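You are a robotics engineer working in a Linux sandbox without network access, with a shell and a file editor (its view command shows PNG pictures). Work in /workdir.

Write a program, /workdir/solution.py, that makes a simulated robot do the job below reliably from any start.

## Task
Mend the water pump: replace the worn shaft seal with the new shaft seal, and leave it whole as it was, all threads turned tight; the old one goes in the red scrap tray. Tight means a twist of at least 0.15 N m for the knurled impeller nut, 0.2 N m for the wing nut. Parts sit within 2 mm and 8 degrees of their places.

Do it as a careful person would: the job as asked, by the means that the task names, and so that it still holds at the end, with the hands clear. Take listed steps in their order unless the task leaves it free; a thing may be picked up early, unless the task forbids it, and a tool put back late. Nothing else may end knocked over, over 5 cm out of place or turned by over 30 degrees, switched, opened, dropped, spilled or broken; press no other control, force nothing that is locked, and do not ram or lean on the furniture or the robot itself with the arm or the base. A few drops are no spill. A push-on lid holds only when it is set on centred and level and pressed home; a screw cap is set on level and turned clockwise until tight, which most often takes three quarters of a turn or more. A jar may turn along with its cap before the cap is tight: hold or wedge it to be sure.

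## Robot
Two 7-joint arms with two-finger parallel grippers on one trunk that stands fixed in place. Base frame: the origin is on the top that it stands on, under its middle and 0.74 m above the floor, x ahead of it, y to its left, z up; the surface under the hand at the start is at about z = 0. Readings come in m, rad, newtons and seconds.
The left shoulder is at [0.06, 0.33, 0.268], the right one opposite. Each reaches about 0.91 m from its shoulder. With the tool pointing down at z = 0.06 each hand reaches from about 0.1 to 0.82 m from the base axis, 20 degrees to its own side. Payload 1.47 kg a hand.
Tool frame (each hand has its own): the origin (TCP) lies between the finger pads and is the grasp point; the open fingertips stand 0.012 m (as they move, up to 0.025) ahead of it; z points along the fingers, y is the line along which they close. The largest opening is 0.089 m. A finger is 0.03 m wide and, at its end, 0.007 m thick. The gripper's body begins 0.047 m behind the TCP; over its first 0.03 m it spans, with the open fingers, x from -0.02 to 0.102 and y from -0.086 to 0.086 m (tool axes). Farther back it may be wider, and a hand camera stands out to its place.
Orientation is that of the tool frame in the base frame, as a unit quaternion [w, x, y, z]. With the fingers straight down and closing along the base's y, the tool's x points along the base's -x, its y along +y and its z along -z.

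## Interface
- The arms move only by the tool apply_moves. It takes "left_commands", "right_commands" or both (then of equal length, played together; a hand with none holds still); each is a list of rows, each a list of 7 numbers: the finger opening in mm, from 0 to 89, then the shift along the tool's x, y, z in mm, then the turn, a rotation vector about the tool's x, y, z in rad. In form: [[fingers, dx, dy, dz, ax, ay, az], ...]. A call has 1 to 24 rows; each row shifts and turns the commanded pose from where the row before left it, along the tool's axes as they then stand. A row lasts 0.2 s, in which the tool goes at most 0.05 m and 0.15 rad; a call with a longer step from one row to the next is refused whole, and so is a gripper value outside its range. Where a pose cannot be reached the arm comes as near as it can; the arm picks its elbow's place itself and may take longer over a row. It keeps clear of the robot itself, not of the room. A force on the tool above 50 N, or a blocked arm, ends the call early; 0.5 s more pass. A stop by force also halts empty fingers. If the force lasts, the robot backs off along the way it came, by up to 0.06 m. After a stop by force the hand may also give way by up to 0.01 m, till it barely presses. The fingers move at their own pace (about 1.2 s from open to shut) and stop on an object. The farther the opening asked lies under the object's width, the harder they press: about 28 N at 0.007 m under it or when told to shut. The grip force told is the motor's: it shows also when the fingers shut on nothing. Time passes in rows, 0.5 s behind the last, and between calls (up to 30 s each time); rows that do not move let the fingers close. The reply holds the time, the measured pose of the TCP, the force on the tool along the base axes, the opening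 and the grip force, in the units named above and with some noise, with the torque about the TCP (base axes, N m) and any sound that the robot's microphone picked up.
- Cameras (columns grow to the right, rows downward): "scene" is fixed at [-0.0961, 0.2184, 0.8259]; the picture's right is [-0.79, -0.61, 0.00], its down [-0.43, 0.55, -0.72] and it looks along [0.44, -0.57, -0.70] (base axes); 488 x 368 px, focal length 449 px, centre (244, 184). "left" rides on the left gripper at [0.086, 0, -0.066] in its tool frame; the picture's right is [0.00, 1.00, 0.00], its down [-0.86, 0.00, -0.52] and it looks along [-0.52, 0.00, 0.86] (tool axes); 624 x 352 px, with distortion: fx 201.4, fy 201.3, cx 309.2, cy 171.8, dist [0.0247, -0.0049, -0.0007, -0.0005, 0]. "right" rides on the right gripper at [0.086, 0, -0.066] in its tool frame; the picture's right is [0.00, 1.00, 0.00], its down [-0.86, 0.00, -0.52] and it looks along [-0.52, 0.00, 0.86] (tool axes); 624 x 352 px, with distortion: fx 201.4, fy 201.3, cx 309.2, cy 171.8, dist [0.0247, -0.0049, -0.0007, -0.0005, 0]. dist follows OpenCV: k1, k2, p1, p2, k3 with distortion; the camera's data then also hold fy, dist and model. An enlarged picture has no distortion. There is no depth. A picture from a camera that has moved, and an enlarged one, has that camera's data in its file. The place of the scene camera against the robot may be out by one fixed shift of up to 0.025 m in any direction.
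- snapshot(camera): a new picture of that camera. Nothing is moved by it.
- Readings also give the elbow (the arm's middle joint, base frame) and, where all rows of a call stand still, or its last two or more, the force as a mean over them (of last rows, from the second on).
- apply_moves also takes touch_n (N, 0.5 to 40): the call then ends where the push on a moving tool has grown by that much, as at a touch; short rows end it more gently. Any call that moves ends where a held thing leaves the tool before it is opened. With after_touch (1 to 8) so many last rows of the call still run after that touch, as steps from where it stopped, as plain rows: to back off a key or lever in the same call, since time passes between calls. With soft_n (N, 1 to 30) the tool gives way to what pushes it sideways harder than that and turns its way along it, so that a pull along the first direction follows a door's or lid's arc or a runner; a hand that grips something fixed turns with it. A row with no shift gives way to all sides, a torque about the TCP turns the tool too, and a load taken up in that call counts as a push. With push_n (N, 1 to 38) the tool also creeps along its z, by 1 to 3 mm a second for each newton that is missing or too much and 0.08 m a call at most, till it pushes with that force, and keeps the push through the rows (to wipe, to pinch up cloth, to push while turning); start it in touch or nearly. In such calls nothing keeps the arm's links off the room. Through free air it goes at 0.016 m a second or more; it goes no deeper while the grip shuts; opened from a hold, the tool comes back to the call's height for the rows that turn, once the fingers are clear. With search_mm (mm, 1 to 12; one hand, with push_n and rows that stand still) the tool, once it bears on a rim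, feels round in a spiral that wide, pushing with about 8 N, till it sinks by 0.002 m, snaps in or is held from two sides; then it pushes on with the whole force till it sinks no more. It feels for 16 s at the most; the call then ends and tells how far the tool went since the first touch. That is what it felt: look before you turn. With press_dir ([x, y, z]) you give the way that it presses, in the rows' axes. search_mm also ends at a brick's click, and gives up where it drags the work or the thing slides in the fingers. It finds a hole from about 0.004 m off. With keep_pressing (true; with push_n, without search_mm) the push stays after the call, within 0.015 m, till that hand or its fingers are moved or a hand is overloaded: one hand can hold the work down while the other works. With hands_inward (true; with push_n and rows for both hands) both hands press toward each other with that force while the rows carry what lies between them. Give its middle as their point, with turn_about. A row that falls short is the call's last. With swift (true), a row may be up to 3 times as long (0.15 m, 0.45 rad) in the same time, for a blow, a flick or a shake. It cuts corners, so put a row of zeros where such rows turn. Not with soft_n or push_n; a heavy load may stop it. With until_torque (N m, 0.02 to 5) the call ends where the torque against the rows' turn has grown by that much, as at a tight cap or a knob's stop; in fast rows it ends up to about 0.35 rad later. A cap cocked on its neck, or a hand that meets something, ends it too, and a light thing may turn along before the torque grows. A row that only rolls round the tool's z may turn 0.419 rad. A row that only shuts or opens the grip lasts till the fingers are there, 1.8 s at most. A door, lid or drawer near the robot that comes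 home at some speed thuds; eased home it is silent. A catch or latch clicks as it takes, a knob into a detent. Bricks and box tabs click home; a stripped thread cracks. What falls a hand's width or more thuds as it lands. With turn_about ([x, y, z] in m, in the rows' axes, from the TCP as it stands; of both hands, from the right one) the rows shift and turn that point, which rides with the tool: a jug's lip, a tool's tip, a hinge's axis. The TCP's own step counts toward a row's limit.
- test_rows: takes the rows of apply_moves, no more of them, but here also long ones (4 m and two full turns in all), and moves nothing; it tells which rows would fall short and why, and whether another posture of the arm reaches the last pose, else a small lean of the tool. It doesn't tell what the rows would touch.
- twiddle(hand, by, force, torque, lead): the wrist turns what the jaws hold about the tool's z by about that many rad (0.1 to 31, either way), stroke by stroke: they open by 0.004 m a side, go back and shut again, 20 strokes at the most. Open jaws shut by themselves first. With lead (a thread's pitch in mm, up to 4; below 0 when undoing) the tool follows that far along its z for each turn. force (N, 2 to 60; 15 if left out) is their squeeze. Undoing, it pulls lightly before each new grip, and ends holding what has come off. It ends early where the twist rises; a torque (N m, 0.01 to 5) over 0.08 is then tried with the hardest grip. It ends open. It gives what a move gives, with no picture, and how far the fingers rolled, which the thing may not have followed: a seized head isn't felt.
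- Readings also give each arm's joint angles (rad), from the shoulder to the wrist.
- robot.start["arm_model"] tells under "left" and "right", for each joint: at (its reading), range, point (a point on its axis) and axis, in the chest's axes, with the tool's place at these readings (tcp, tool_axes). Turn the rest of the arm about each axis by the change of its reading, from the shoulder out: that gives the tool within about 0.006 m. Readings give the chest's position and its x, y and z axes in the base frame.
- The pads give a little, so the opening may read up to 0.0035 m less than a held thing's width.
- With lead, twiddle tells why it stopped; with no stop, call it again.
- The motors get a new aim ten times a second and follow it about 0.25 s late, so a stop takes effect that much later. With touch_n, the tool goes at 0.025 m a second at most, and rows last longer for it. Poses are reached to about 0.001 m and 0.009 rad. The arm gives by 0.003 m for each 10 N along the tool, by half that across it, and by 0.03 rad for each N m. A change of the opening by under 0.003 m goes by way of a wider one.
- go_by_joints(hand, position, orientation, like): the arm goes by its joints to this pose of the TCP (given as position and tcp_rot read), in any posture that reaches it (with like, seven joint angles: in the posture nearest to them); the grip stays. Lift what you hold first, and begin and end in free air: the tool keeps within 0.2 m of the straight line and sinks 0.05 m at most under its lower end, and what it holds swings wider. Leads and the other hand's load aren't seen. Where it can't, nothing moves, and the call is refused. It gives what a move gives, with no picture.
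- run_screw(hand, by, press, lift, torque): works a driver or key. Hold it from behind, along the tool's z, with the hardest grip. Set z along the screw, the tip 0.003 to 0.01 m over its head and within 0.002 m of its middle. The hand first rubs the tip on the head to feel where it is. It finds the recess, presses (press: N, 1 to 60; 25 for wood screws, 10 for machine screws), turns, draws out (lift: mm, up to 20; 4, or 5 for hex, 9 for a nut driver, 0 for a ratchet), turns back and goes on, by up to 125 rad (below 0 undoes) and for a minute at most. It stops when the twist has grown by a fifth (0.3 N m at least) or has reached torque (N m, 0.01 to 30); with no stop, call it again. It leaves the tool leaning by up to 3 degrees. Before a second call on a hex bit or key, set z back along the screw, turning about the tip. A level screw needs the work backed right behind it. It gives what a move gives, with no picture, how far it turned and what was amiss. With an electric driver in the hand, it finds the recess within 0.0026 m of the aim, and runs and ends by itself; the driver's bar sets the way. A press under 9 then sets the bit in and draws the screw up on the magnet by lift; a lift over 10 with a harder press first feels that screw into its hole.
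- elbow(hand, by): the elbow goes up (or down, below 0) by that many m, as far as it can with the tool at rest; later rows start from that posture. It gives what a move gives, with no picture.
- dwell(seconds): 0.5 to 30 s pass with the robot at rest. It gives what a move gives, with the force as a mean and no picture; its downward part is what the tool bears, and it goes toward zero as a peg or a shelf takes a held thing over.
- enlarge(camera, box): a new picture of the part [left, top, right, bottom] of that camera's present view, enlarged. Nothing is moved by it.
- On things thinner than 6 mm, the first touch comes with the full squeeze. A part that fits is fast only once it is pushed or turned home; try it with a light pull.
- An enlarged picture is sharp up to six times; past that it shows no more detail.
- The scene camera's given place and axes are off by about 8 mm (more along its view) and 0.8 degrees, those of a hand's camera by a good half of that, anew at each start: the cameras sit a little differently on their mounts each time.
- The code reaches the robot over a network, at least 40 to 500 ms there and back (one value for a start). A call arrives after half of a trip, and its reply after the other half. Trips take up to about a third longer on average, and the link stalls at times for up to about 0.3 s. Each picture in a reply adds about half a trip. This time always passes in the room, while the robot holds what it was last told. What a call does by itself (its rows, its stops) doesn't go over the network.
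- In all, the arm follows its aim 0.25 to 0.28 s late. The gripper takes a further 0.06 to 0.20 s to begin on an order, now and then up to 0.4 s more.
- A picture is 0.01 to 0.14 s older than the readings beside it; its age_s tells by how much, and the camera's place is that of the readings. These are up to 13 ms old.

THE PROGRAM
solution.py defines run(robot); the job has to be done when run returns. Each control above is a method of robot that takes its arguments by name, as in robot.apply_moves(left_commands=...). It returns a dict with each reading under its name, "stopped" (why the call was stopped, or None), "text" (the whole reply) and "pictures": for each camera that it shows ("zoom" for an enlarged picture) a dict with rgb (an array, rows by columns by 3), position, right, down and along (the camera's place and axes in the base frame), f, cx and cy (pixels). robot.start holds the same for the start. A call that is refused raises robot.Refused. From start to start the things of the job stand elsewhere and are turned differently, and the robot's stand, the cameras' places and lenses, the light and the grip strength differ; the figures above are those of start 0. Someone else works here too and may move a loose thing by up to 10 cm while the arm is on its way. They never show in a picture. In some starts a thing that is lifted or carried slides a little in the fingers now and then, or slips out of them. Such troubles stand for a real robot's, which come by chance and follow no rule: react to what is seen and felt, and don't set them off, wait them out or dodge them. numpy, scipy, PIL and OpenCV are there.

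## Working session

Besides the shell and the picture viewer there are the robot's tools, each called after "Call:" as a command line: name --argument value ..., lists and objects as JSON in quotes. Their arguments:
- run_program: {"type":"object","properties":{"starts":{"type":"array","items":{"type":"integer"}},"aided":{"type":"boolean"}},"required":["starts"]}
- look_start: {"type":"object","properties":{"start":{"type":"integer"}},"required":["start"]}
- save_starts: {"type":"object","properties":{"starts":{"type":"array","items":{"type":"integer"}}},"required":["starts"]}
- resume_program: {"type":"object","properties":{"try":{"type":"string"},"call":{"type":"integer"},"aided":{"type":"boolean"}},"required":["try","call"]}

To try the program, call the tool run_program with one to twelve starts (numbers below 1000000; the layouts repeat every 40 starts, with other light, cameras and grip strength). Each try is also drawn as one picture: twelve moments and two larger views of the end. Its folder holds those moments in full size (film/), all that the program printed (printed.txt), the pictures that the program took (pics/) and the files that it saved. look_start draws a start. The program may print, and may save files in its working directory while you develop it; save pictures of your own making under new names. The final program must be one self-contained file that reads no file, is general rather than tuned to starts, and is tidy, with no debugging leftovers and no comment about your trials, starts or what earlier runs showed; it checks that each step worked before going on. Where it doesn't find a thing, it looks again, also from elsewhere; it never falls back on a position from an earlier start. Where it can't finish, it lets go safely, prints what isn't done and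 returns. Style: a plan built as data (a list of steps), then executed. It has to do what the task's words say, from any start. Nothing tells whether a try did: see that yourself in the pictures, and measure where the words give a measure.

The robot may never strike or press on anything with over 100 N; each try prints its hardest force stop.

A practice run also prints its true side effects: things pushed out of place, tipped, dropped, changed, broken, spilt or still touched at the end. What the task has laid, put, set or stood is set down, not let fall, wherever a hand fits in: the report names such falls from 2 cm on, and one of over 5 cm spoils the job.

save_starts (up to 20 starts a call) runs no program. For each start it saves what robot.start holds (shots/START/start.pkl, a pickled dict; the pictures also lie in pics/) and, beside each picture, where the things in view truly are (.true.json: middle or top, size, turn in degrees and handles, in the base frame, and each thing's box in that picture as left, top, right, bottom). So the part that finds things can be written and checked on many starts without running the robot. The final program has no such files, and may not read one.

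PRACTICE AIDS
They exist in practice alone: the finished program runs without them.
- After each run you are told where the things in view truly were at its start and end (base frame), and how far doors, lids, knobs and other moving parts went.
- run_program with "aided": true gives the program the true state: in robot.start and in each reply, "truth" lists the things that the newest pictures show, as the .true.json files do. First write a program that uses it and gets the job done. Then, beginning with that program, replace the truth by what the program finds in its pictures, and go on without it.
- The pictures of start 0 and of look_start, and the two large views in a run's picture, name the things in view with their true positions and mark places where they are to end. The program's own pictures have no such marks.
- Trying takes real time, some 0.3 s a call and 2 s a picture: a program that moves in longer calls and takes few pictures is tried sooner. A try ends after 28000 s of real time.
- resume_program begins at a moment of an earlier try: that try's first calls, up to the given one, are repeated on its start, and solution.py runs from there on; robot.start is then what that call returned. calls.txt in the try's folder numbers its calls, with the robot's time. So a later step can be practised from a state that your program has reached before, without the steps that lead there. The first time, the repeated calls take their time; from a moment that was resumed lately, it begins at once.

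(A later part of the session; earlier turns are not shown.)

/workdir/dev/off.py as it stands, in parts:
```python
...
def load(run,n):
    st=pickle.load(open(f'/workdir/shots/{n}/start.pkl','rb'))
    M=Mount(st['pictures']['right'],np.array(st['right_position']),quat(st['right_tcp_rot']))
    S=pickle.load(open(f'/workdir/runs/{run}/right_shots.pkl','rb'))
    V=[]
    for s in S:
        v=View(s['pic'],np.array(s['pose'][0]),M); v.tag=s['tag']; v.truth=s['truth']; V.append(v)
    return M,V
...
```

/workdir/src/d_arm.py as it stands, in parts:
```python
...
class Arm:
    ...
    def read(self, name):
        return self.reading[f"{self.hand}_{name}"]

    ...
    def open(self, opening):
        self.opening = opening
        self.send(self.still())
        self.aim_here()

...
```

```bash
cd /workdir; show(){ awk -v a=$2 -v b=$3 '$1>=a && $1<=b' runs/021_start$1/log.txt | grep -v tint | cut -c1-${4:-190}; }; echo == 22; show 22 470 500; echo == 27; show 27 459 484;  show 27 568 588;
```

```text
== 22
 472.1     #230 apply 9 touch=2.5 p [252.2, -325.6, 31.0] y-3 l0.0 F [0.4, -0.4, 0.9] T -0.01 w24.8 g28 J3 -1.3 J7 0.8 stopped in row 8 : the force on the tool changed by as much as was aske
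 472.1   > let_go tray [252.4, -325.6, 4.0]
 473.4      #231 apply 1  p [252.1, -325.6, 30.9] y-3 l0.0 F [-0.3, -0.1, 0.2] T -0.01 w34.7 g0 J3 -1.3 J7 0.8 
 474.9      #232 apply 4  p [250.7, -325.2, 75.6] y-3 l0.1 F [0.0, 0.2, 0.6] T -0.01 w34.7 g0 J3 -1.0 J7 0.8 
 474.9  < spot worn seal near [252.4, -325.6, 4.0] True [252.3, -325.4, 4.0] yaw -2.9 TRUE [253.0, -326.0, 10.0] foot 4 yaw -93.0 tilt 0 pic 33
 474.9  > pick_up new seal
 474.9   < best_stance S([201.8, -237.7, 30.6] y-50 t18)
 474.9   > travel S([201.8, -237.7, 75.6] y-50 t18)
 477.1      #234 apply 2  p [250.2, -326.1, 146.8] y-3 l0.3 F [-0.7, -0.2, 0.0] T 0.02 w34.7 g0 J3 -0.8 J7 0.8 
 479.7      #235 apply 9  p [202.2, -237.4, 147.3] y-50 l18.0 F [0.7, 0.1, -0.2] T -0.01 w34.7 g0 J3 -0.7 J7 1.5 
 481.2      #236 apply 4  p [201.0, -237.1, 75.1] y-51 l18.0 F [-0.8, -0.7, -0.3] T -0.02 w34.7 g0 J3 -0.8 J7 1.5 
 481.2   < spot new seal near [196.9, -231.8, 0.0] True [196.9, -230.8, 0.0] yaw 0.0 TRUE [197.0, -231.0, 6.0] foot 0 yaw 137.0 tilt 0 pic 34
 481.2   > close_on new seal S([201.8, -236.7, 30.6] y-50 t18)
 482.8      #238 apply 2  p [201.9, -237.3, 50.7] y-51 l18.0 F [0.3, 1.3, 0.6] T 0.01 w34.7 g0 J3 -1.1 J7 1.6 
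 483.7      #239 apply 1  p [202.4, -236.8, 50.8] y-50 l18.0 F [-1.5, 0.5, 0.7] T 0.0 w34.7 g0 J3 -1.1 J7 1.6 
 485.4      #240 apply 5 touch=6 p [201.9, -236.4, 30.2] y-50 l18.0 F [0.0, 0.0, -0.3] T 0.0 w34.7 g0 J3 -1.3 J7 1.6 
 487.1      #241 apply 2  p [201.6, -236.7, 30.2] y-51 l18.0 F [0.2, -0.6, 0.2] T -0.02 w0.1 g23 J3 -1.3 J7 1.6 
 487.1    !! TROUBLE the fingers did not get the new seal
 487.1  > recover
 488.6     #242 apply 1  p [201.7, -236.7, 31.1] y-51 l17.9 F [1.0, 0.2, -0.4] T -0.02 w30.2 g0 J3 -1.3 J7 1.6 
 490.1     #243 apply 4  p [201.5, -236.1, 75.4] y-51 l17.9 F [0.4, 0.2, -0.6] T 0.01 w30.2 g0 J3 -1.0 J7 1.6 
 490.1  > pick_up new seal
 490.1   < best_stance S([201.9, -236.7, 30.6] y-50 t18)
 490.1   > travel S([201.9, -236.7, 75.6] y-50 t18)
 491.9      #244 apply 2  p [201.7, -236.0, 145.7] y-51 l17.7 F [0.5, -0.8, -0.1] T -0.06 w34.8 g0 J3 -0.8 J7 1.7 
 492.8      #245 apply 1  p [202.6, -236.6, 145.5] y-50 l18.0 F [-0.2, -0.5, 0.4] T 0.02 w34.8 g0 J3 -0.8 J7 1.7 
 494.4      #246 apply 4  p [202.2, -235.5, 74.7] y-50 l18.0 F [0.4, -0.2, -0.4] T -0.02 w34.8 g0 J3 -1.0 J7 1.6 
 494.4   < spot new seal near [196.9, -230.8, 0.0] False [196.9, -230.8, 0.0] yaw 0.0 TRUE [280.0, -234.0, 6.0] foot 0 yaw 136.0 tilt 0 pic 35
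 494.4   > search new seal
 494.4    > overlook [196.9, -230.8, 0.0] 0.270 0.020 0.000
 494.4     > travel S([219.5, -214.5, 270.0] y36 t0)
 496.4        #248 apply 5  p [200.8, -237.0, 268.9] y-50 l17.9 F [-0.2, -0.3, -0.1] T -0.03 w34.8 g0 J3 -0.5 J7 1.8 
 500.0        #249 apply 14  p [220.7, -213.6, 270.3] y36 l0.3 F [0.8, 0.0, -0.2] T 0.02 w34.8 g0 J3 -0.6 J7 0.8 
 500.0    > pick_out new seal View [196.9, -230.8, 0.0] 0.130
 500.0     < spot new seal near [280.1, -234.8, 0.0] True [279.7, -234.7, 0.0] yaw 0.0 TRUE [280.0, -234.0, 6.0] foot 0 yaw 136.0 tilt 0 pic 37
 500.0    < pick_out True
 500.0   < best_stance S([279.7, -234.7, 27.2] y-105 t0)
 500.0   > travel S([279.7, -234.7, 72.2] y-105 t0)
== 27
 459.1      #236 apply 15  p [231.8, 28.0, 152.8] y79 l17.8 F [0.4, 0.4, 0.8] T -0.02 w34.7 g0 J3 -0.1 J7 -0.2 
 460.5      #237 apply 4  p [233.2, 28.6, 76.7] y78 l17.9 F [1.0, -1.4, 0.6] T 0.02 w34.7 g0 J3 -0.1 J7 -0.2 
 460.5   < spot new seal near [230.5, 17.3, 0.0] True [230.9, 17.8, 0.0] yaw 0.0 TRUE [231.0, 18.0, 6.0] foot 0 yaw -101.0 tilt 0 pic 34
 460.5   > close_on new seal S([233.5, 30.2, 30.6] y78 t18)
 461.9      #239 apply 2  p [232.9, 28.4, 52.1] y78 l17.8 F [0.6, -0.1, -1.0] T -0.03 w34.7 g0 J3 -0.1 J7 -0.2 
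 462.9      #240 apply 1  p [233.8, 31.1, 50.5] y78 l18.2 F [1.4, 0.1, 0.2] T -0.06 w34.7 g0 J3 -0.1 J7 -0.2 
 464.5      #241 apply 5 touch=6 p [233.2, 31.0, 30.1] y78 l18.2 F [0.2, -0.4, 0.3] T -0.04 w34.7 g0 J3 -0.1 J7 -0.2 
 466.1      #242 apply 2  p [233.6, 30.4, 31.1] y78 l18.2 F [0.8, -0.4, 1.9] T 0.02 w24.9 g28 J3 -0.1 J7 -0.2 
 466.1   < hold [-2.5, -0.0, 33.6] gap 24.9
 467.5     #243 apply 4  p [233.2, 30.1, 77.2] y78 l18.1 F [0.4, 0.3, 0.2] T -0.04 w24.9 g28 J3 -0.1 J7 -0.2 
 467.5  > park
 467.5   < best_stance S([198.3, 68.0, 31.2] y141 t18)
 467.5   PEEK new seal seen ('[-2.9, 0.2, 2.5]', 'lean -0.3') true ('[0.6, 0.3, -0.1]', 0) pic 35
 467.5   > lower S([198.3, 68.0, 31.2] y141 t18) table
 467.5    > travel S([198.3, 68.0, 51.2] y141 t18)
 469.4       #245 apply 2  p [235.2, 29.1, 150.2] y78 l18.2 F [0.8, 0.0, 0.5] T -0.01 w24.9 g27 J3 -0.1 J7 -0.2 
 471.6       #246 apply 8  p [198.5, 67.9, 147.8] y141 l18.2 F [0.1, 0.5, -0.5] T 0.01 w24.9 g28 J3 0.1 J7 -0.9 
 473.0       #247 apply 4  p [196.3, 67.3, 48.8] y141 l17.9 F [0.4, 0.1, -0.7] T 0.04 w24.9 g28 J3 -0.0 J7 -0.8 
 473.8      #248 apply 1  p [198.8, 68.1, 51.6] y141 l17.9 F [-0.1, -0.6, 1.1] T -0.02 w21.8 g21 J3 -0.0 J7 -0.8 
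 474.6      #249 apply 3 touch=3 p [198.6, 68.1, 51.4] y141 l17.9 F [-1.0, 0.3, 0.2] T 0.04 w0.0 g23 J3 -0.0 J7 -0.8 stopped in row 1 : the held thing left the tool; 
 474.6    !! TROUBLE stopped in row 1 (right hand): the held thing left the tool; the commanded pose is now the measured one
 474.6  > recover
 476.0     #250 apply 1  p [198.6, 68.1, 51.4] y141 l17.9 F [-0.4, 0.6, 0.6] T -0.01 w34.8 g0 J3 -0.0 J7 -0.8 
 477.6     #251 apply 4  p [199.1, 69.6, 97.3] y141 l17.9 F [-0.3, -0.1, -0.8] T 0.0 w34.8 g0 J3 0.0 J7 -0.9 
 477.6  > pick_up new seal
 477.6   > search new seal
 477.6    > overlook [198.6, 68.1, 0.0] 0.270 0.020 0.000
 477.6     > travel S([192.0, 49.2, 270.0] y71 t0)
 480.7        #252 apply 12  p [192.5, 48.8, 269.1] y71 l0.3 F [-0.4, 0.0, -0.7] T 0.0 w34.8 g0 J3 0.0 J7 0.0 
 480.7    > pick_out new seal View [198.6, 68.1, 0.0] 0.130
 480.7     < spot new seal near [204.2, 53.7, 0.0] True [203.8, 53.8, 0.0] yaw 0.0 TRUE [204.0, 55.0, 6.0] foot 0 yaw -66.0 tilt 0 pic 37
 480.7    < pick_out True
 480.7   < best_stance S([207.6, 57.0, 27.2] y41 t0)
 480.7   > travel S([207.6, 57.0, 72.2] y41 t0)
 568.9      #317 apply 8  p [279.8, 135.5, 159.1] y65 l0.3 F [0.2, 0.1, 0.3] T -0.02 w32.3 g0 J3 0.2 J7 0.0 
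 570.3      #318 apply 4  p [278.5, 135.7, 67.7] y65 l0.2 F [-0.5, 0.6, 0.2] T -0.03 w32.3 g0 J3 0.2 J7 0.1 
 570.3   < spot knurled nut near [279.9, 136.9, 0.0] True [280.0, 136.9, 0.0] yaw 135.3 TRUE [280.0, 137.0, 6.0] foot 0 yaw -12.0 tilt 0 pic 49
 570.3   > close_on knurled nut S([280.0, 136.9, 28.0] y65 t0)
 571.6      #320 apply 2  p [279.9, 135.3, 43.8] y65 l0.2 F [-0.4, -0.3, 0.6] T -0.01 w32.3 g0 J3 0.1 J7 0.1 
 572.4      #321 apply 1  p [279.8, 137.3, 47.3] y65 l0.3 F [-0.4, 0.6, -0.5] T 0.0 w32.3 g0 J3 0.1 J7 0.1 
 574.0      #322 apply 5 touch=6 p [281.5, 138.8, 28.5] y65 l0.4 F [0.3, 0.1, 0.1] T -0.01 w32.3 g0 J3 0.1 J7 0.1 
 575.6      #323 apply 2  p [278.7, 136.7, 28.2] y65 l0.3 F [-0.2, 0.5, 0.4] T -0.01 w21.5 g28 J3 0.1 J7 0.1 
 575.6   < hold [0.7, 0.0, 28.2] gap 21.5
 577.1     #324 apply 4  p [278.7, 136.1, 73.4] y65 l0.3 F [0.0, -0.6, 0.9] T -0.01 w0.1 g19 J3 0.2 J7 0.1 
 577.1   !! TROUBLE the knurled nut has left the fingers
 577.1  > recover
 578.5     #325 apply 1  p [278.6, 136.1, 73.4] y65 l0.3 F [0.0, -0.4, 0.1] T 0.04 w32.1 g0 J3 0.2 J7 0.1 
 579.9     #326 apply 4  p [278.6, 134.4, 117.4] y65 l0.3 F [-0.7, -0.7, 0.9] T 0.01 w32.1 g0 J3 0.2 J7 0.0 
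 579.9  > pick_up knurled nut
 579.9   > search knurled nut
 579.9    > overlook [278.7, 136.1, 0.0] 0.270 0.020 0.000
 579.9     > travel S([270.2, 118.0, 270.0] y65 t0)
 581.7        #327 apply 6  p [272.2, 116.2, 266.0] y65 l0.3 F [0.3, 0.4, -0.2] T 0.0 w32.1 g0 J3 0.2 J7 0.0 
 581.7    > pick_out knurled nut View [278.7, 136.1, 0.0] 0.130
 581.7     < spot knurled nut near [251.5, 148.1, 0.0] True [251.9, 148.2, 0.0] yaw 135.3 TRUE [252.0, 149.0, 6.0] foot 0 yaw -16.0 tilt 0 pic 51
 581.7    < pick_out True
 581.7   < best_stance S([251.9, 148.2, 28.0] y11 t0)
 581.7   > travel S([251.9, 148.2, 73.0] y11 t0)
 586.8      #330 apply 8  p [251.3, 146.8, 70.4] y11 l0.4 F [-0.1, 0.2, 0.1] T -0.03 w32.1 g0 J3 0.1 J7 1.0 
 586.8   < spot knurled nut near [251.9, 148.2, 0.0] True [251.8, 148.7, 0.0] yaw 135.3 TRUE [252.0, 149.0, 6.0] foot 0 yaw -16.0 tilt 0 pic 52
 586.8   > close_on knurled nut S([251.8, 148.7, 28.0] y11 t0)
```

```bash
cd /workdir; show(){ awk -v a=$2 -v b=$3 '$1>=a && $1<=b' runs/021_start$1/log.txt | grep -v tint | cut -c1-${4:-190}; }; echo == 38; show 38 620 638; echo == 15; show 15 517 545; echo == 31;  show 31 449 466;
```

```text
== 38
 620.2      #295 apply 2  p [282.5, 7.1, 42.3] y42 l0.3 F [-0.1, 0.1, 0.3] T -0.05 w32.4 g0 J3 0.5 J7 0.4 
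 621.2      #296 apply 1  p [283.3, 7.3, 48.0] y42 l0.3 F [0.4, 0.6, 0.4] T 0.0 w32.4 g0 J3 0.6 J7 0.4 
 623.1      #297 apply 5 touch=6 p [283.3, 6.5, 27.4] y42 l0.3 F [-0.8, 0.3, 0.7] T -0.02 w32.4 g0 J3 0.5 J7 0.4 
 624.9      #298 apply 2  p [283.6, 8.6, 29.2] y42 l0.3 F [1.3, 1.4, 2.2] T 0.0 w22.1 g28 J3 0.5 J7 0.4 
 624.9   < hold [-1.2, 0.0, 29.2] gap 22.1
 626.6     #299 apply 4  p [282.4, 8.3, 73.8] y42 l0.3 F [-0.3, 0.4, -0.5] T -0.02 w0.2 g2 J3 0.6 J7 0.3 
 626.6   !! TROUBLE the knurled nut has left the fingers
 626.6  > recover
 628.3     #300 apply 1  p [282.3, 8.3, 73.6] y42 l0.3 F [0.3, 0.9, -0.3] T 0.0 w32.2 g0 J3 0.6 J7 0.3 
 629.9     #301 apply 4  p [283.2, 7.8, 118.4] y42 l0.3 F [-1.1, 0.3, -0.9] T 0.0 w32.2 g0 J3 0.6 J7 0.2 
 629.9  > pick_up knurled nut
 629.9   > search knurled nut
 629.9    > overlook [282.4, 8.3, 0.0] 0.270 0.020 0.000
 629.9     > travel S([271.4, -8.4, 270.0] y57 t0)
 632.0        #302 apply 6  p [272.6, -7.4, 268.9] y57 l0.2 F [-0.2, 0.2, 0.8] T 0.01 w32.2 g0 J3 0.5 J7 -0.1 
 632.0    > pick_out knurled nut View [282.4, 8.3, 0.0] 0.130
 632.0     < spot knurled nut near [276.0, 11.5, 0.0] True [276.3, 11.5, 0.0] yaw 118.2 TRUE [276.0, 12.0, 6.0] foot 0 yaw -41.0 tilt 0 pic 52
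 632.0    < pick_out True
 632.0   < best_stance S([276.3, 11.5, 28.0] y-14 t0)
 632.0   > travel S([276.3, 11.5, 73.0] y-14 t0)
== 15
 517.2      #261 apply 2  p [89.8, -104.1, 47.6] y83 l0.4 F [0.3, -0.3, -0.4] T 0.01 w34.6 g0 J3 -0.4 J7 0.2 
 518.2      #262 apply 1  p [87.7, -103.2, 46.7] y83 l0.3 F [-1.0, 0.5, -0.7] T 0.0 w34.6 g0 J3 -0.4 J7 0.2 
 519.9      #263 apply 5 touch=6 p [86.5, -102.9, 26.2] y83 l0.1 F [-0.6, 0.7, 0.2] T -0.01 w34.6 g0 J3 -0.4 J7 0.2 
 521.5      #264 apply 2  p [87.4, -103.2, 27.5] y83 l0.1 F [-1.1, 0.1, 1.9] T 0.0 w24.7 g21 J3 -0.4 J7 0.2 
 521.5   < hold [-0.3, 0.0, 27.5] gap 24.7
 523.0     #265 apply 4  p [87.7, -103.9, 72.2] y83 l0.1 F [0.3, 0.3, -0.1] T 0.02 w24.7 g21 J3 -0.3 J7 0.2 
 523.0  PEEK new seal seen ('[-3.1, 0.1, 2.5]', 'lean -0.5') true ('[0.2, 0.3, -0.3]', 0) pic 44
 523.0  > insert new seal
 523.0   > overlook [253.0, -120.2, 0.0] 0.200 0.050 0.456
 523.0    > travel S([205.6, -136.3, 200.0] y24 t0)
 526.3       #267 apply 9  p [204.1, -138.6, 200.9] y24 l0.3 F [0.5, 0.3, -0.4] T 0.01 w24.7 g21 J3 -0.3 J7 0.7 
 526.3   > check_pump
 526.3   < check_pump True
 526.3   > travel S([253.3, -120.1, 157.5] y21 t0)
 528.3      #269 apply 3  p [251.8, -123.2, 158.9] y21 l0.2 F [0.0, -0.3, -0.6] T 0.03 w24.7 g21 J3 -0.4 J7 0.7 
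 529.2     #270 apply 1  p [253.4, -119.0, 157.4] y21 l0.1 F [-0.3, -0.3, -0.5] T 0.0 w24.7 g20 J3 -0.4 J7 0.7 
 530.6     #271 apply 3 touch=3 p [253.9, -119.3, 144.3] y21 l0.4 F [-0.5, 0.2, -0.6] T 0.01 w24.7 g21 J3 -0.4 J7 0.7 
 531.6     #272 apply 1  p [253.8, -119.0, 146.5] y21 l0.2 F [0.0, 0.9, 0.1] T -0.02 w24.7 g21 J3 -0.4 J7 0.7 
 533.6     #273 apply 12 touch=3 p [253.9, -119.1, 129.5] y21 l0.2 F [0.4, -0.3, -0.1] T 0.02 w24.7 g21 J3 -0.4 J7 0.7 stopped in row 6 : the force on the tool changed by as much as was aske
 534.9     #274 apply 11 touch=8 p [254.2, -118.6, 129.0] y21 l0.2 F [-0.3, -0.9, -0.2] T -0.01 w24.7 g21 J3 -0.4 J7 0.7 stopped in row 3 : the force on the tool changed by as much as was as
 537.4     #275 apply 8 push_=10 searc=4 p [254.1, -119.6, 123.1] y21 l0.4 F [0.0, -0.5, -0.3] T -0.01 w24.7 g21 J3 -0.4 J7 0.7 the right tool went since the first touch: [-0.0003, -0.0005, 
 539.4     #276 apply 6 push_=14 p [253.9, -119.5, 108.2] y21 l0.3 F [0.0, 0.0, 0.5] T 0.05 w24.7 g21 J3 -0.4 J7 0.7 
 539.4   !! TROUBLE the new seal does not go on
 539.4  > recover
 541.8     #277 apply 8 touch=7 p [253.9, -119.4, 138.6] y21 l0.3 F [0.2, 0.4, -0.5] T -0.04 w24.7 g21 J3 -0.4 J7 0.7 
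 541.8   > park
 541.8    < best_stance S([87.9, -103.6, 27.5] y83 t0)
 541.8    PEEK new seal seen ('[-3.5, 0.0, 0.2]', 'lean -2.8') true ('[-0.9, 0.2, -1.9]', 3) pic 46
 541.8    > lower S([87.9, -103.6, 27.5] y83 t0) table
 541.8     > travel S([87.9, -103.6, 47.5] y83 t0)
 543.8        #279 apply 1  p [253.9, -120.3, 157.5] y21 l0.5 F [-0.7, 0.0, -0.4] T -0.03 w24.7 g21 J3 -0.4 J7 0.7 
== 31
 449.2      #236 apply 4  p [331.4, -421.8, 77.3] y-1 l0.2 F [0.2, -0.4, -0.1] T 0.03 w34.9 g0 J3 -0.4 J7 -0.1 
 449.2  < spot worn seal near [329.9, -422.2, 4.0] True [329.1, -422.0, 4.0] yaw -0.6 TRUE [330.0, -422.0, 10.0] foot 4 yaw -91.0 tilt 0 pic 33
 449.2  > pick_up new seal
 449.2   < best_stance S([173.5, -474.7, 28.8] y-38 t7)
 449.2   > travel S([173.5, -474.7, 73.8] y-38 t7)
 452.4      #238 apply 7  p [173.3, -474.5, 74.7] y-38 l7.1 F [0.9, -0.4, -0.9] T 0.0 w34.9 g0 J3 -0.5 J7 0.1 
 452.4   < spot new seal near [171.1, -472.9, 0.0] True [171.1, -471.6, 0.0] yaw 0.0 TRUE [171.0, -472.0, 6.0] foot 0 yaw 3.0 tilt 0 pic 34
 452.4   > close_on new seal S([173.5, -473.5, 28.8] y-38 t7)
 453.6      #240 apply 2  p [172.6, -473.4, 48.9] y-38 l7.0 F [0.1, 0.2, 0.3] T -0.01 w34.9 g0 J3 -0.5 J7 0.1 
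 454.4      #241 apply 1  p [174.4, -473.3, 48.9] y-38 l7.0 F [-0.1, -0.2, 0.1] T 0.01 w34.9 g0 J3 -0.5 J7 0.1 
 456.0      #242 apply 5 touch=6 p [174.4, -472.4, 28.2] y-38 l7.0 F [1.0, 0.1, 0.8] T -0.01 w34.9 g0 J3 -0.5 J7 0.1 
 457.6      #243 apply 2  p [173.5, -473.3, 29.4] y-38 l7.0 F [0.3, -0.5, -1.0] T 0.03 w0.2 g22 J3 -0.5 J7 0.1 
 457.6    !! TROUBLE the fingers did not get the new seal
 457.6  > recover
 459.0     #244 apply 1  p [173.6, -473.3, 29.3] y-38 l7.0 F [0.6, -0.3, -0.2] T -0.01 w30.0 g0 J3 -0.5 J7 0.1 
 460.4     #245 apply 4  p [172.3, -474.1, 74.1] y-38 l6.7 F [0.5, -0.2, 0.7] T 0.0 w30.0 g0 J3 -0.5 J7 0.1 
 460.4  > pick_up new seal
 460.4   < best_stance S([173.5, -473.5, 28.8] y-38 t7)
 460.4   > travel S([173.5, -473.5, 73.8] y-38 t7)
 462.0      #246 apply 2  p [172.4, -474.1, 74.0] y-37 l6.8 F [-0.5, 0.4, -0.3] T 0.01 w34.9 g0 J3 -0.5 J7 0.1 
 462.0   < spot new seal near [171.1, -471.6, 0.0] False [171.1, -471.6, 0.0] yaw 0.0 TRUE [77.0, -501.0, 6.0] foot 0 yaw -2.0 tilt 0 pic 35
 462.0   > search new seal
 462.0    > overlook [171.1, -471.6, 0.0] 0.270 0.020 0.000
 462.0     > travel S([161.9, -489.4, 270.0] y57 t0)
 465.6        #248 apply 14  p [160.4, -490.4, 271.3] y57 l0.4 F [-0.6, -0.3, 0.3] T -0.02 w34.9 g0 J3 -0.5 J7 -1.3 
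 465.6    > pick_out new seal View [171.1, -471.6, 0.0] 0.130
 465.6     < spot new seal near [77.5, -501.2, 0.0] True [78.0, -500.9, 0.0] yaw 0.0 TRUE [77.0, -501.0, 6.0] foot 0 yaw -2.0 tilt 0 pic 37
 465.6    < pick_out True
 465.6   < best_stance S([85.9, -502.7, 28.8] y-12 t7)
 465.6   > travel S([85.9, -502.7, 73.8] y-12 t7)
```

```bash
cd /workdir; cat dev/off.py; python3 - <<'E'
import pickle,cv2,numpy as np
ims=[]
for n in (15,16,20,21):
    d=pickle.load(open(f'runs/021_start15/v{n:03d}.pkl','rb')); im=np.asarray(d['pic']['rgb']); print(im.shape); ims.append(im)
cv2.imwrite('/tmp/m.png',np.vstack([np.hstack(ims[:2]),np.hstack(ims[2:])])[...,::-1])
d=pickle.load(open('shots/15/start.pkl','rb')); print(d['arm_model']['right'])
for t in pickle.load(open(f'runs/021_start15/v016.pkl','rb'))['truth']: print(t)
E
```

```text
import pickle,glob,sys,time
sys.path.insert(0,'/workdir')
for f in sorted(glob.glob('/workdir/src/[a-e]_*.py')): exec(compile(open(f).read(),f,'exec'))
np.set_printoptions(precision=2,suppress=True,linewidth=170)
def quat(q): return Rotation.from_quat([*q[1:],q[0]])
def load(run,n):
    st=pickle.load(open(f'/workdir/shots/{n}/start.pkl','rb'))
    M=Mount(st['pictures']['right'],np.array(st['right_position']),quat(st['right_tcp_rot']))
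    S=pickle.load(open(f'/workdir/runs/{run}/right_shots.pkl','rb'))
    V=[]
    for s in S:
        v=View(s['pic'],np.array(s['pose'][0]),M); v.tag=s['tag']; v.truth=s['truth']; V.append(v)
    return M,V
def true(v,name): return [t for t in v.truth if t['name']==name]
def draw(v,outline,scale=1,col=(0,0,255)):
    im=cv2.resize(v.rgb[...,::-1].astype(np.uint8),None,fx=scale,fy=scale,interpolation=cv2.INTER_CUBIC)
    for u in v.project(outline[:,0]):
        if abs(u).max()<5000: cv2.circle(im,tuple(np.round(((u+.5)*scale-.5)*8).astype(int)),5,col,-1,cv2.LINE_AA,3)
    return im
def sheet(ims,cols,name='/tmp/m.png',scale=1):
    h=max(i.shape[0] for i in ims);w=max(i.shape[1] for i in ims);rows=-(-len(ims)//cols)
    o=np.zeros((rows*h,cols*w,3),np.uint8)
    for k,i in enumerate(ims):
        i=np.clip(i,0,255).astype(np.uint8)
        o[k//cols*h:k//cols*h+i.shape[0],k%cols*w:k%cols*w+i.shape[1]]=i if i.ndim==3 else i[...,None]
    cv2.imwrite(name,cv2.resize(o,None,fx=scale,fy=scale,interpolation=cv2.INTER_AREA))
SET=[0,4,6,13,15,17,22,27,31,34,36,38]
def views(run,error=None):
    V=[];M=None
    for f in sorted(glob.glob(f'/workdir/runs/{run}/v[0-9]*.pkl')):
        d=pickle.load(open(f,'rb'))
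        if M is None:
            M=Mount.__new__(Mount); M.place=d['place']; M.axes=Rotation.from_quat(d['axes'])
        M.error=d['error']; v=View(d['pic'],d['tcp'],M); v.truth=d['truth'] or []; v.pic=d['pic']; v.t=d['t']; V.append(v)
    return M,V
(350, 624, 3)
(350, 624, 3)
(350, 624, 3)
(350, 624, 3)
{'at': [-0.87389, -0.6531, 0.34523, 2.23559, 0.20717, 1.53083, 2.53701], 'range': [[-3.05433, 3.05433], [-2.02458, 2.05949], [-3.05433, 3.05433], [-0.05236, 3.15905], [-3.05433, 3.05433], [-1.65806, 3.10669], [-3.05433, 3.05433]], 'point': [[0.06, -0.33, 0.0], [0.06, -0.33, 0.0], [-0.0543, -0.1935, 0.2327], [-0.0155, -0.2121, 0.2627], [0.2777, -0.3951, 0.3249], [0.2777, -0.3951, 0.3249], [0.3403, -0.4383, 0.2279]], 'axis': [[0.0, 0.0, 1.0], [0.7668, 0.6418, 0.0], [-0.39, 0.466, 0.7942], [0.5491, 0.8101, -0.2056], [0.8224, -0.5676, -0.0399], [0.568, 0.823, -0.0001], [-0.0001, -0.0001, -1.0]], 'slides': [False, False, False, False, False, False, False], 'tcp': [0.3403, -0.4383, 0.0781], 'tool_axes': [[-1.0, -0.0004, 0.0001], [-0.0004, 1.0, -0.0001], [-0.0001, -0.0001, -1.0]]}
{'name': 'new shaft seal', 'centre': [0.17, -0.315, 0.006], 'size': [0.025, 0.025, 0.012], 'yaw': 81.0, 'tilt': 0, 'foot_top_z': [0.0, 0.012]}
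{'name': 'brass impeller', 'centre': [0.253, -0.12, 0.096], 'size': [0.066, 0.066, 0.016], 'yaw': -90.0, 'tilt': 0, 'foot_top_z': [0.088, 0.104]}
{'name': 'pump cover', 'centre': [0.253, -0.12, 0.116], 'size': [0.143, 0.09, 0.04], 'yaw': -90.0, 'tilt': 0, 'foot_top_z': [0.096, 0.136]}
{'name': 'knurled impeller nut', 'centre': [0.253, -0.12, 0.11], 'size': [0.022, 0.022, 0.012], 'yaw': -90.0, 'tilt': 0, 'foot_top_z': [0.104, 0.116]}
{'name': 'wing nut', 'centre': [0.215, 0.097, 0.007], 'size': [0.027, 0.024, 0.02], 'yaw': -58.0, 'tilt': 90, 'foot_top_z': [-0.01, 0.024]}
{'name': 'wing nut', 'centre': [0.253, -0.182, 0.12], 'size': [0.027, 0.024, 0.02], 'yaw': -90.0, 'tilt': 0, 'foot_top_z': [0.11, 0.13]}
{'name': 'red scrap tray', 'top': [0.328, -0.32, 0.004], 'size': [0.1, 0.08], 'yaw': -90.0}
{'name': 'water pump body', 'centre': [0.257, -0.12, 0.06], 'size': [0.143, 0.139, 0.119], 'yaw': -90.0, 'tilt': 0, 'foot_top_z': [0.0, 0.119]}
{'name': 'seal card', 'centre': [0.213, -0.29, 0.002], 'size': [0.06, 0.06, 0.003], 'yaw': -90.0, 'tilt': 0, 'foot_top_z': [0.0, 0.003]}
{'name': 'fuse cover', 'centre': [0.238, 0.275, 0.015], 'size': [0.039, 0.029, 0.03], 'yaw': -90.0, 'tilt': 0, 'foot_top_z': [0.0, 0.03]}
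{'name': 'leaflet', 'centre': [0.551, 0.0, 0.133], 'size': [0.42, 0.193, 0.265], 'yaw': -91.0, 'tilt': 0, 'foot_top_z': [0.0, 0.265]}
{'name': 'ventilator frame', 'centre': [0.293, 0.52, 0.033], 'size': [0.17, 0.15, 0.066], 'yaw': -90.0, 'tilt': 0, 'foot_top_z': [0.0, 0.067]}
{'name': 'small wound stator', 'centre': [0.233, 0.365, 0.019], 'size': [0.06, 0.06, 0.038], 'yaw': -90.0, 'tilt': 0, 'foot_top_z': [0.0, 0.038]}
{'name': 'scrap tray', 'centre': [0.328, -0.32, 0.016], 'size': [0.11, 0.09, 0.032], 'yaw': -90.0, 'tilt': 0, 'foot_top_z': [0.0, 0.032]}
{'name': 'three-eared end shield', 'centre': [0.347, 0.335, 0.014], 'size': [0.098, 0.089, 0.028], 'yaw': -90.0, 'tilt': 0, 'foot_top_z': [0.0, 0.028]}
```

View /tmp/m.png

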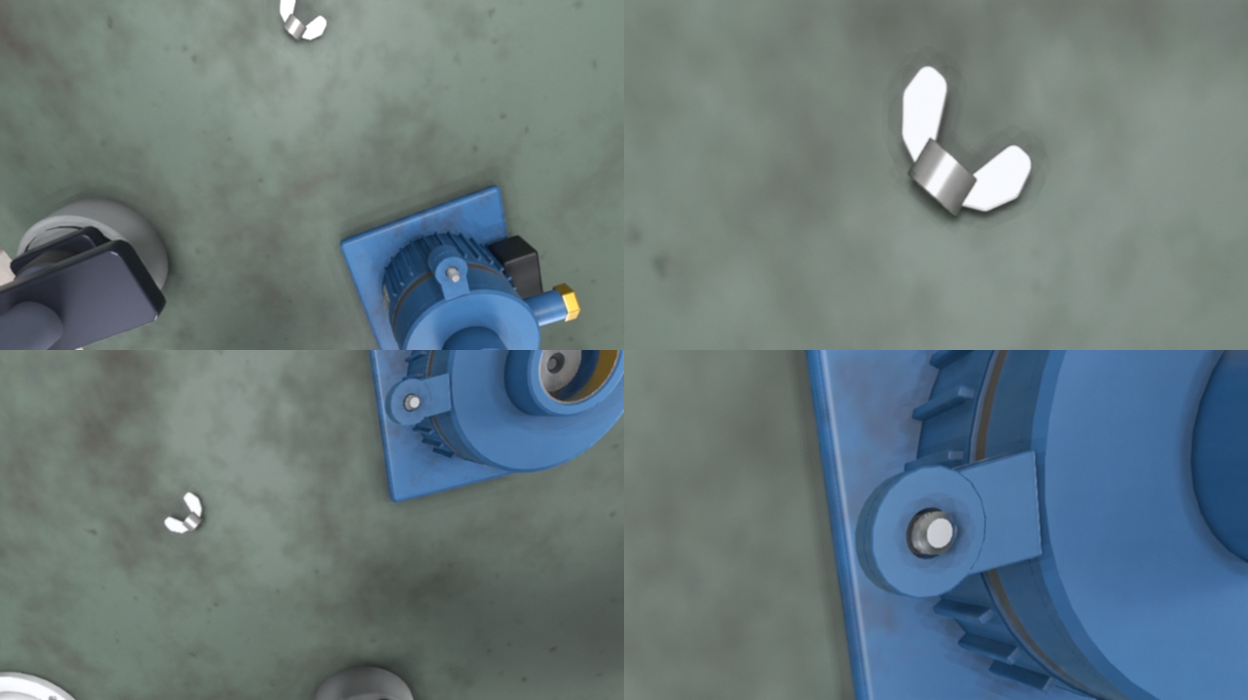

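```bash
cd /workdir; show(){ awk -v a=$2 -v b=$3 '$1>=a && $1<=b' runs/021_start$1/log.txt | grep -v tint | cut -c1-${4:-190}; }; echo == 36; show 36 556 573 230; echo == 4; show 4 488 500 230; for s in 27 38 0; do echo == $s; grep -B14 -m1 -E "let_go pump.*104\.0" runs/021_start$s/log.txt | cut -c1-150; done
```

```text
== 36
 557.6     #275 apply 1  p [203.2, -69.7, 102.0] y-13 l0.2 F [-0.1, -0.4, 0.1] T -0.01 w34.8 g0 J3 0.7 J7 1.0 
 559.1     #276 apply 4  p [203.3, -70.7, 141.0] y-13 l0.3 F [-0.5, 0.3, 0.8] T 0.01 w34.8 g0 J3 0.6 J7 1.0 
 559.1  < spot new seal near [203.0, -70.1, 76.0] True [203.1, -70.0, 76.0] yaw -0.1 TRUE [203.0, -70.0, 82.0] foot 76 yaw -79.0 tilt 0 pic 40
 559.1  > pick_up impeller
 559.1      test right hand would fall short: row 5, 6, 7 (row 5: the arm would meet the other arm; short by 0.045 m and 0.244 rad; another posture of the arm reaches the last pose)
 559.1      test right hand would fall short: row 5, 6, 7 (row 5: the arm would meet the other arm; short by 0.057 m and 0.367 rad; another posture of the arm reaches the last pose)
 559.1      test right hand would fall short: row 4, 5 (row 4: the arm would meet the other arm; short by 0.035 m and 0.175 rad; another posture of the arm reaches the last pose)
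 559.1      test right hand would fall short: row 5, 6 (row 5: the arm would meet the other arm; short by 0.067 m and 0.454 rad; another posture of the arm reaches the last pose)
 559.1      test right hand would fall short: row 5 (row 5: the arm would meet the other arm; short by 0.021 m and 0.087 rad; another posture of the arm reaches the last pose)
 559.1      test right hand would fall short: row 5, 6 (row 5: the arm would meet the other arm; short by 0.068 m and 0.506 rad; another posture of the arm reaches the last pose)
 559.1      test right hand would fall short: row 4 (row 4: the arm would meet the other arm; short by 0.004 m and 0.017 rad; another posture of the arm reaches the last pose)
 559.1   < best_stance S([0.8, 159.3, 33.2] y154 t0)
 559.1   > travel S([0.8, 159.3, 78.2] y154 t0)
 564.0      #278 apply 1  p [202.7, -70.5, 147.8] y-13 l0.2 F [-0.6, -0.4, 0.1] T 0.0 w33.2 g0 J3 0.6 J7 1.0 
 568.4      #279 apply 21  p [59.0, 124.8, 147.4] y122 l0.4 F [-0.2, -1.0, 0.0] T 0.01 w33.2 g0 J3 0.8 J7 -0.5 right hand out of reach, approached as far as the arm can: row 18 (row 18: the arm would meet the other arm; short by 0
 568.4    !! TROUBLE a pose is out of reach
 568.4  > recover
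 569.5     #280 apply 1  p [59.2, 124.7, 147.3] y122 l0.4 F [0.4, 0.0, 0.2] T 0.0 w43.3 g0 J3 0.8 J7 -0.5 
 570.5     #281 apply 4  p [59.2, 124.6, 147.3] y122 l0.4 F [-0.6, -0.2, -0.1] T 0.02 w43.3 g0 J3 0.8 J7 -0.5 right hand out of reach, approached as far as the arm can: row 1 (row 1: the arm would meet the other arm; short by 0.01
 570.5   !! TROUBLE a pose is out of reach
 570.5  > recover
 571.6     #282 apply 1  p [59.2, 124.7, 147.3] y122 l0.4 F [0.5, -0.2, 0.5] T 0.01 w53.6 g0 J3 0.8 J7 -0.5 
 572.5     #283 apply 4  p [59.2, 124.7, 147.3] y122 l0.4 F [-0.2, 0.3, 0.0] T 0.0 w53.6 g0 J3 0.8 J7 -0.5 right hand out of reach, approached as far as the arm can: row 1 (row 1: the arm would meet the other arm; short by 0.015 m
 572.5   !! TROUBLE a pose is out of reach
 572.5  > recover
== 4
 491.4      #234 apply 2  p [268.7, -258.8, 147.2] y-13 l0.3 F [-0.1, -1.1, 0.4] T 0.0 w34.7 g0 J3 -0.1 J7 0.6 
 494.0      #235 apply 9  p [210.5, -176.7, 148.3] y-66 l18.0 F [0.4, -1.0, -0.3] T -0.01 w34.7 g0 J3 0.0 J7 1.4 
 495.6      #236 apply 4  p [209.4, -177.4, 76.5] y-66 l18.1 F [1.2, -0.1, 0.8] T 0.0 w34.7 g0 J3 -0.0 J7 1.4 
 495.6   < spot new seal near [204.8, -165.4, 0.0] True [204.4, -164.3, 0.0] yaw 0.0 TRUE [205.0, -165.0, 6.0] foot 0 yaw 145.0 tilt 0 pic 34
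 495.6   > close_on new seal S([209.6, -175.9, 30.6] y-66 t18)
 497.0      #238 apply 2  p [209.6, -177.5, 74.5] y-66 l18.0 F [-0.4, 0.2, 0.6] T -0.01 w34.7 g0 J3 -0.0 J7 1.4 right hand out of reach, approached as far as the arm can: row 1 (row 1: the arm would meet the robot's body; short by
 497.0    !! TROUBLE a pose is out of reach
 497.0  > recover
 498.4     #239 apply 1  p [209.7, -177.5, 74.5] y-66 l18.0 F [-0.1, -0.3, 0.0] T 0.03 w45.2 g0 J3 -0.0 J7 1.4 
 500.0     #240 apply 4  p [208.3, -176.4, 119.3] y-66 l18.0 F [0.7, -0.8, -0.7] T 0.02 w45.2 g0 J3 0.0 J7 1.4 
 500.0  > pick_up new seal
 500.0   < best_stance S([209.6, -175.9, 30.6] y-66 t18)
 500.0   > travel S([209.6, -175.9, 75.6] y-66 t18)
== 27
 672.6      #367 apply 12 push_=3 until=0.14 p [203.1, -69.9, 132.1] y-71 l0.5 F [-1.8, 1.3, 3.0] T 0.0 w22.3 g28 J3 0.8 J7 1.9 
 672.6   < turn -4.589 False turns 0.37
 676.0      #368 apply 13  p [203.7, -70.3, 131.5] y-167 l0.3 F [0.0, -0.1, 0.5] T -0.02 w31.8 g0 J3 -0.1 J7 -2.3 
 677.6      #369 apply 2  p [202.5, -70.2, 133.1] y-168 l0.3 F [-1.2, 2.7, -0.4] T 0.01 w21.9 g28 J3 -0.1 J7 -2.3 
 679.0      #370 apply 4 push_=3 until=0.14 p [202.8, -69.7, 132.8] y112 l0.4 F [-0.4, 3.5, 0.2] T -0.03 w21.9 g28 J3 0.2 J7 -1.0 
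 679.0   < turn -1.395 False turns 0.15
 683.0      #371 apply 23 push_=3 until=0.12 p [203.0, -70.3, 132.1] y39 l0.3 F [-0.1, 0.3, 1.2] T -0.06 w21.6 g28 J3 0.4 J7 0.2 stopped in row 13 : t
 683.0   < turn -2.500 True turns 0.00
 684.2      #372 apply 1  p [203.0, -70.3, 132.0] y39 l0.3 F [-0.2, 0.4, -0.4] T -0.05 w31.4 g0 J3 0.4 J7 0.2 
 685.8      #373 apply 2  p [203.8, -69.5, 131.8] y39 l0.4 F [0.8, -0.2, 0.4] T 0.0 w21.7 g28 J3 0.4 J7 0.2 
 688.5      #374 apply 23 until=0.18 p [203.0, -70.0, 132.0] y29 l0.2 F [0.2, 0.3, -0.4] T -0.06 w21.7 g27 J3 0.5 J7 0.3 stopped in row 5 : the torque
 688.5   < turn -0.900 True turns 0.00
 689.5      #375 apply 8 until=0.15 p [203.1, -70.0, 132.0] y29 l0.2 F [0.5, 0.2, -0.2] T -0.03 w21.7 g28 J3 0.5 J7 0.3 stopped in row 2 : the torque 
 689.5   < turn -0.300 True turns 0.00
 689.5  > let_go pump [203.1, -70.1, 104.0]
== 38
 736.3      #343 apply 12 push_=3 until=0.14 p [203.1, -120.1, 132.0] y-77 l0.2 F [-1.1, -0.7, 3.3] T -0.01 w21.6 g28 J3 0.8 J7 1.8 
 736.3   < turn -4.591 False turns 0.37
 739.9      #344 apply 13  p [203.5, -120.0, 131.9] y-172 l0.2 F [0.2, 0.6, -0.2] T 0.0 w31.6 g0 J3 -0.2 J7 -2.2 
 741.7      #345 apply 2  p [202.3, -120.0, 131.4] y-174 l0.5 F [-0.5, -0.3, -0.4] T -0.03 w21.8 g28 J3 -0.2 J7 -2.2 
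 743.4      #346 apply 4 push_=3 until=0.14 p [202.9, -119.2, 131.1] y106 l0.4 F [-3.9, 0.5, 4.5] T 0.03 w21.8 g28 J3 0.1 J7 -0.9 
 743.4   < turn -1.402 False turns 0.15
 746.6      #347 apply 23 push_=3 until=0.12 p [203.9, -119.3, 130.6] y46 l0.2 F [-0.1, -0.1, 1.3] T -0.12 w21.8 g28 J3 0.3 J7 -0.0 stopped in row 10 
 746.6   < turn -2.500 True turns 0.00
 748.0      #348 apply 1  p [203.9, -119.3, 130.6] y46 l0.1 F [0.1, 0.2, 0.4] T -0.01 w31.5 g0 J3 0.3 J7 -0.0 
 749.7      #349 apply 2  p [203.2, -119.9, 132.0] y46 l0.1 F [-0.7, -0.8, 0.9] T -0.01 w22.0 g28 J3 0.3 J7 -0.0 
 754.0      #350 apply 23 until=0.18 p [203.4, -119.8, 131.9] y28 l0.1 F [-0.1, 0.4, 0.5] T -0.12 w21.5 g28 J3 0.4 J7 0.2 stopped in row 9 : the torqu
 754.0   < turn -0.900 True turns 0.00
 755.3      #351 apply 8 until=0.15 p [203.5, -119.8, 131.9] y28 l0.2 F [0.7, 0.4, 0.0] T -0.09 w21.5 g28 J3 0.4 J7 0.2 stopped in row 2 : the torque 
 755.3   < turn -0.300 True turns 0.00
 755.3  > let_go pump [203.1, -119.9, 104.0]
== 0
 629.3      #339 apply 12 push_=3 until=0.14 p [253.0, -119.8, 132.1] y-85 l0.4 F [-0.3, 0.0, 1.7] T 0.06 w22.0 g28 J3 0.7 J7 1.9 
 629.3   < turn -4.592 False turns 0.37
 632.7      #340 apply 13  p [252.9, -119.8, 131.4] y179 l0.5 F [0.4, -0.9, -0.3] T 0.03 w31.5 g0 J3 -0.2 J7 -2.2 
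 634.1      #341 apply 2  p [253.1, -119.7, 132.6] y179 l0.4 F [1.4, 2.1, -0.6] T 0.01 w21.6 g28 J3 -0.2 J7 -2.2 
 635.5      #342 apply 4 push_=3 until=0.14 p [253.0, -119.7, 132.4] y98 l0.5 F [-1.6, -0.1, 2.7] T -0.03 w21.6 g27 J3 0.1 J7 -0.9 
 635.5   < turn -1.405 False turns 0.15
 638.5      #343 apply 23 push_=3 until=0.12 p [252.9, -119.7, 132.2] y36 l0.5 F [1.4, 0.5, 0.2] T -0.11 w21.6 g27 J3 0.3 J7 0.1 stopped in row 11 : t
 638.5   < turn -2.500 True turns 0.00
 639.7      #344 apply 1  p [252.8, -119.7, 132.1] y36 l0.5 F [-0.3, -0.5, -0.4] T -0.01 w31.7 g0 J3 0.3 J7 0.1 
 641.1      #345 apply 2  p [251.7, -120.7, 131.8] y36 l0.2 F [-1.1, 0.5, -1.0] T 0.0 w21.6 g28 J3 0.3 J7 0.1 
 642.5      #346 apply 23 until=0.18 p [251.9, -120.4, 131.8] y31 l0.3 F [-0.4, 0.2, -1.1] T -0.07 w21.6 g28 J3 0.3 J7 0.1 stopped in row 3 : the torq
 642.5   < turn -0.900 True turns 0.00
 643.6      #347 apply 8 until=0.15 p [252.0, -120.4, 131.8] y30 l0.3 F [-0.7, -0.5, 0.5] T -0.08 w21.6 g28 J3 0.3 J7 0.1 stopped in row 3 : the torqu
 643.6   < turn -0.300 True turns 0.00
 643.6  > let_go pump [252.9, -120.0, 104.0]
```

```bash
cd /workdir; python3 - <<'E'
exec(open('dev/off.py').read())
for s in (0,4,6,15,17,22,27,31,34,38):
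    out=[];last=None
    for f in sorted(glob.glob(f'runs/021_start{s}/v[0-9]*.pkl')):
        d=pickle.load(open(f,'rb'))
        t=[t for t in d['truth'] or [] if t['name']=='brass impeller']
        if t:
            k=(t[0]['yaw'],int(t[0]['centre'][2]*1000))
            if k!=last: out.append('%d:%d@%d'%(d['t'],*k)); last=k
    print(s,' '.join(out))
E
for s in 0 4 6 15 17 22 27 31 34 38; do echo == $s; grep -E "until=0.(18|28|15|12) " runs/021_start$s/log.txt | awk '{printf "%s %s ", $5,$6; for(i=7;i<=NF;i++) if($i ~ /^y-?[0-9]/ || $i ~ /^g[0-9]/ || $i=="stopped") printf "%s ", $i; printf "| "} END {print ""}' | sed 's/push_=3//g; s/until=//g; s/stopped/S/g; s/ p / /g'; done
```

```text
0 7:-90@96 414:-90@128 426:-14@8 521:-14@53 525:-78@173 538:-90@96
4 17:-90@96 443:-90@129 458:-16@8 582:-16@53 586:-78@175 603:-89@96
6 14:-90@96 416:-90@129 428:-29@8 503:-29@54 508:-158@177 525:-90@96
15 8:-90@96 439:-90@130 452:-9@8 597:-9@53 602:-78@176 617:-90@96
17 15:-90@96 450:-90@129 462:-40@8 566:-40@53 570:-84@173 588:-89@96
22 14:-90@96 430:-90@129 443:-28@8 554:-28@53 558:-81@176 573:-90@96
27 8:-90@96 413:-90@129 425:-20@8 547:-20@53 551:-72@175 565:-84@96
31 14:-90@96 409:-90@129 422:-13@8 529:-13@54 533:-92@175 546:-89@96 652:-90@96 698:-89@96
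34 8:-90@96 448:-90@129 462:-3@8 569:-3@53 573:-78@174 594:-91@96
38 8:-90@96 465:-90@129 480:-6@8 584:-6@52 589:-84@171 611:-97@96 758:-98@96
== 0
 0.12 y36 g27 S | 0.18 y31 g28 S | 0.15 y30 g28 S |  0.12 y-35 g25 |  0.12 y135 g25 S | 0.28 y124 g25 S | 0.15 y123 g26 S |  0.12 y-53 g26 |  0.12 y109 g25 S | 0.28 y94 g25 S | 0.15 y93 g26 S | 
== 4
 0.12 y55 g28 S | 0.18 y47 g27 S | 0.15 y46 g28 S |  0.12 y-24 g25 |  0.12 y148 g25 S | 0.28 y131 g25 S | 0.15 y130 g25 S |  0.12 y-36 g25 |  0.12 y140 g25 S | 0.28 y126 g25 S | 0.15 y125 g25 S | 
== 6
 0.12 y-11 g25 S | 0.18 y-19 g25 S | 0.15 y-19 g25 S |  0.12 y-69 g22 |  0.12 y89 g23 S | 0.28 y70 g22 S | 0.15 y69 g22 S |  0.12 y-105 g22 |  0.12 y56 g22 S | 0.28 y41 g23 S | 0.15 y41 g22 S | 
== 15
 0.12 y34 g21 S | 0.18 y25 g21 S | 0.15 y25 g21 S | 
== 17
 0.12 y30 g24 S | 0.18 y23 g24 S | 0.15 y23 g24 S |  0.12 y-40 g21 |  0.12 y131 g22 S | 0.28 y119 g21 S | 0.15 y118 g22 S |  0.12 y-63 g22 |  0.12 y108 g21 S | 0.28 y98 g21 S | 0.15 y97 g21 S | 
== 22
 0.12 y45 g27 S | 0.18 y33 g28 S | 0.15 y32 g27 S |  0.12 y-28 g25 |  0.12 y141 g26 S | 0.28 y131 g25 S | 0.15 y130 g25 S |  0.12 y-44 g25 |  0.12 y127 g25 S | 0.28 y116 g25 S | 0.15 y116 g25 S | 
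== 27
 0.12 y39 g28 S | 0.18 y29 g27 S | 0.15 y29 g28 S |  0.12 y-24 g26 |  0.12 y136 g26 S | 0.28 y120 g25 S | 0.15 y119 g25 S |  0.12 y-36 g25 |  0.12 y135 g26 S | 0.28 y125 g26 S | 0.15 y124 g25 S | 
== 31
 0.12 y9 g28 S | 0.18 y3 g28 S | 0.15 y2 g27 S |  0.12 y-48 g26 |  0.12 y126 g26 S | 0.28 y111 g26 S | 0.15 y110 g26 S |  0.12 y-76 g26 |  0.12 y98 g25 S | 0.28 y85 g25 S | 0.15 y84 g25 S | 
== 34
 0.12 y49 g28 S | 0.18 y32 g28 S | 0.15 y30 g28 S |  0.12 y-24 g25 |  0.12 y146 g25 S | 0.28 y127 g25 S | 0.15 y127 g26 S |  0.12 y-36 g26 |  0.12 y134 g25 S | 0.28 y122 g25 S | 0.15 y121 g25 S | 
== 38
 0.12 y46 g28 S | 0.18 y28 g28 S | 0.15 y28 g28 S |  0.12 y-28 g26 |  0.12 y142 g25 S | 0.28 y130 g26 S | 0.15 y130 g26 S |  0.12 y-44 g25 |  0.12 y128 g25 S | 0.28 y117 g25 S | 0.15 y116 g25 S | 
```

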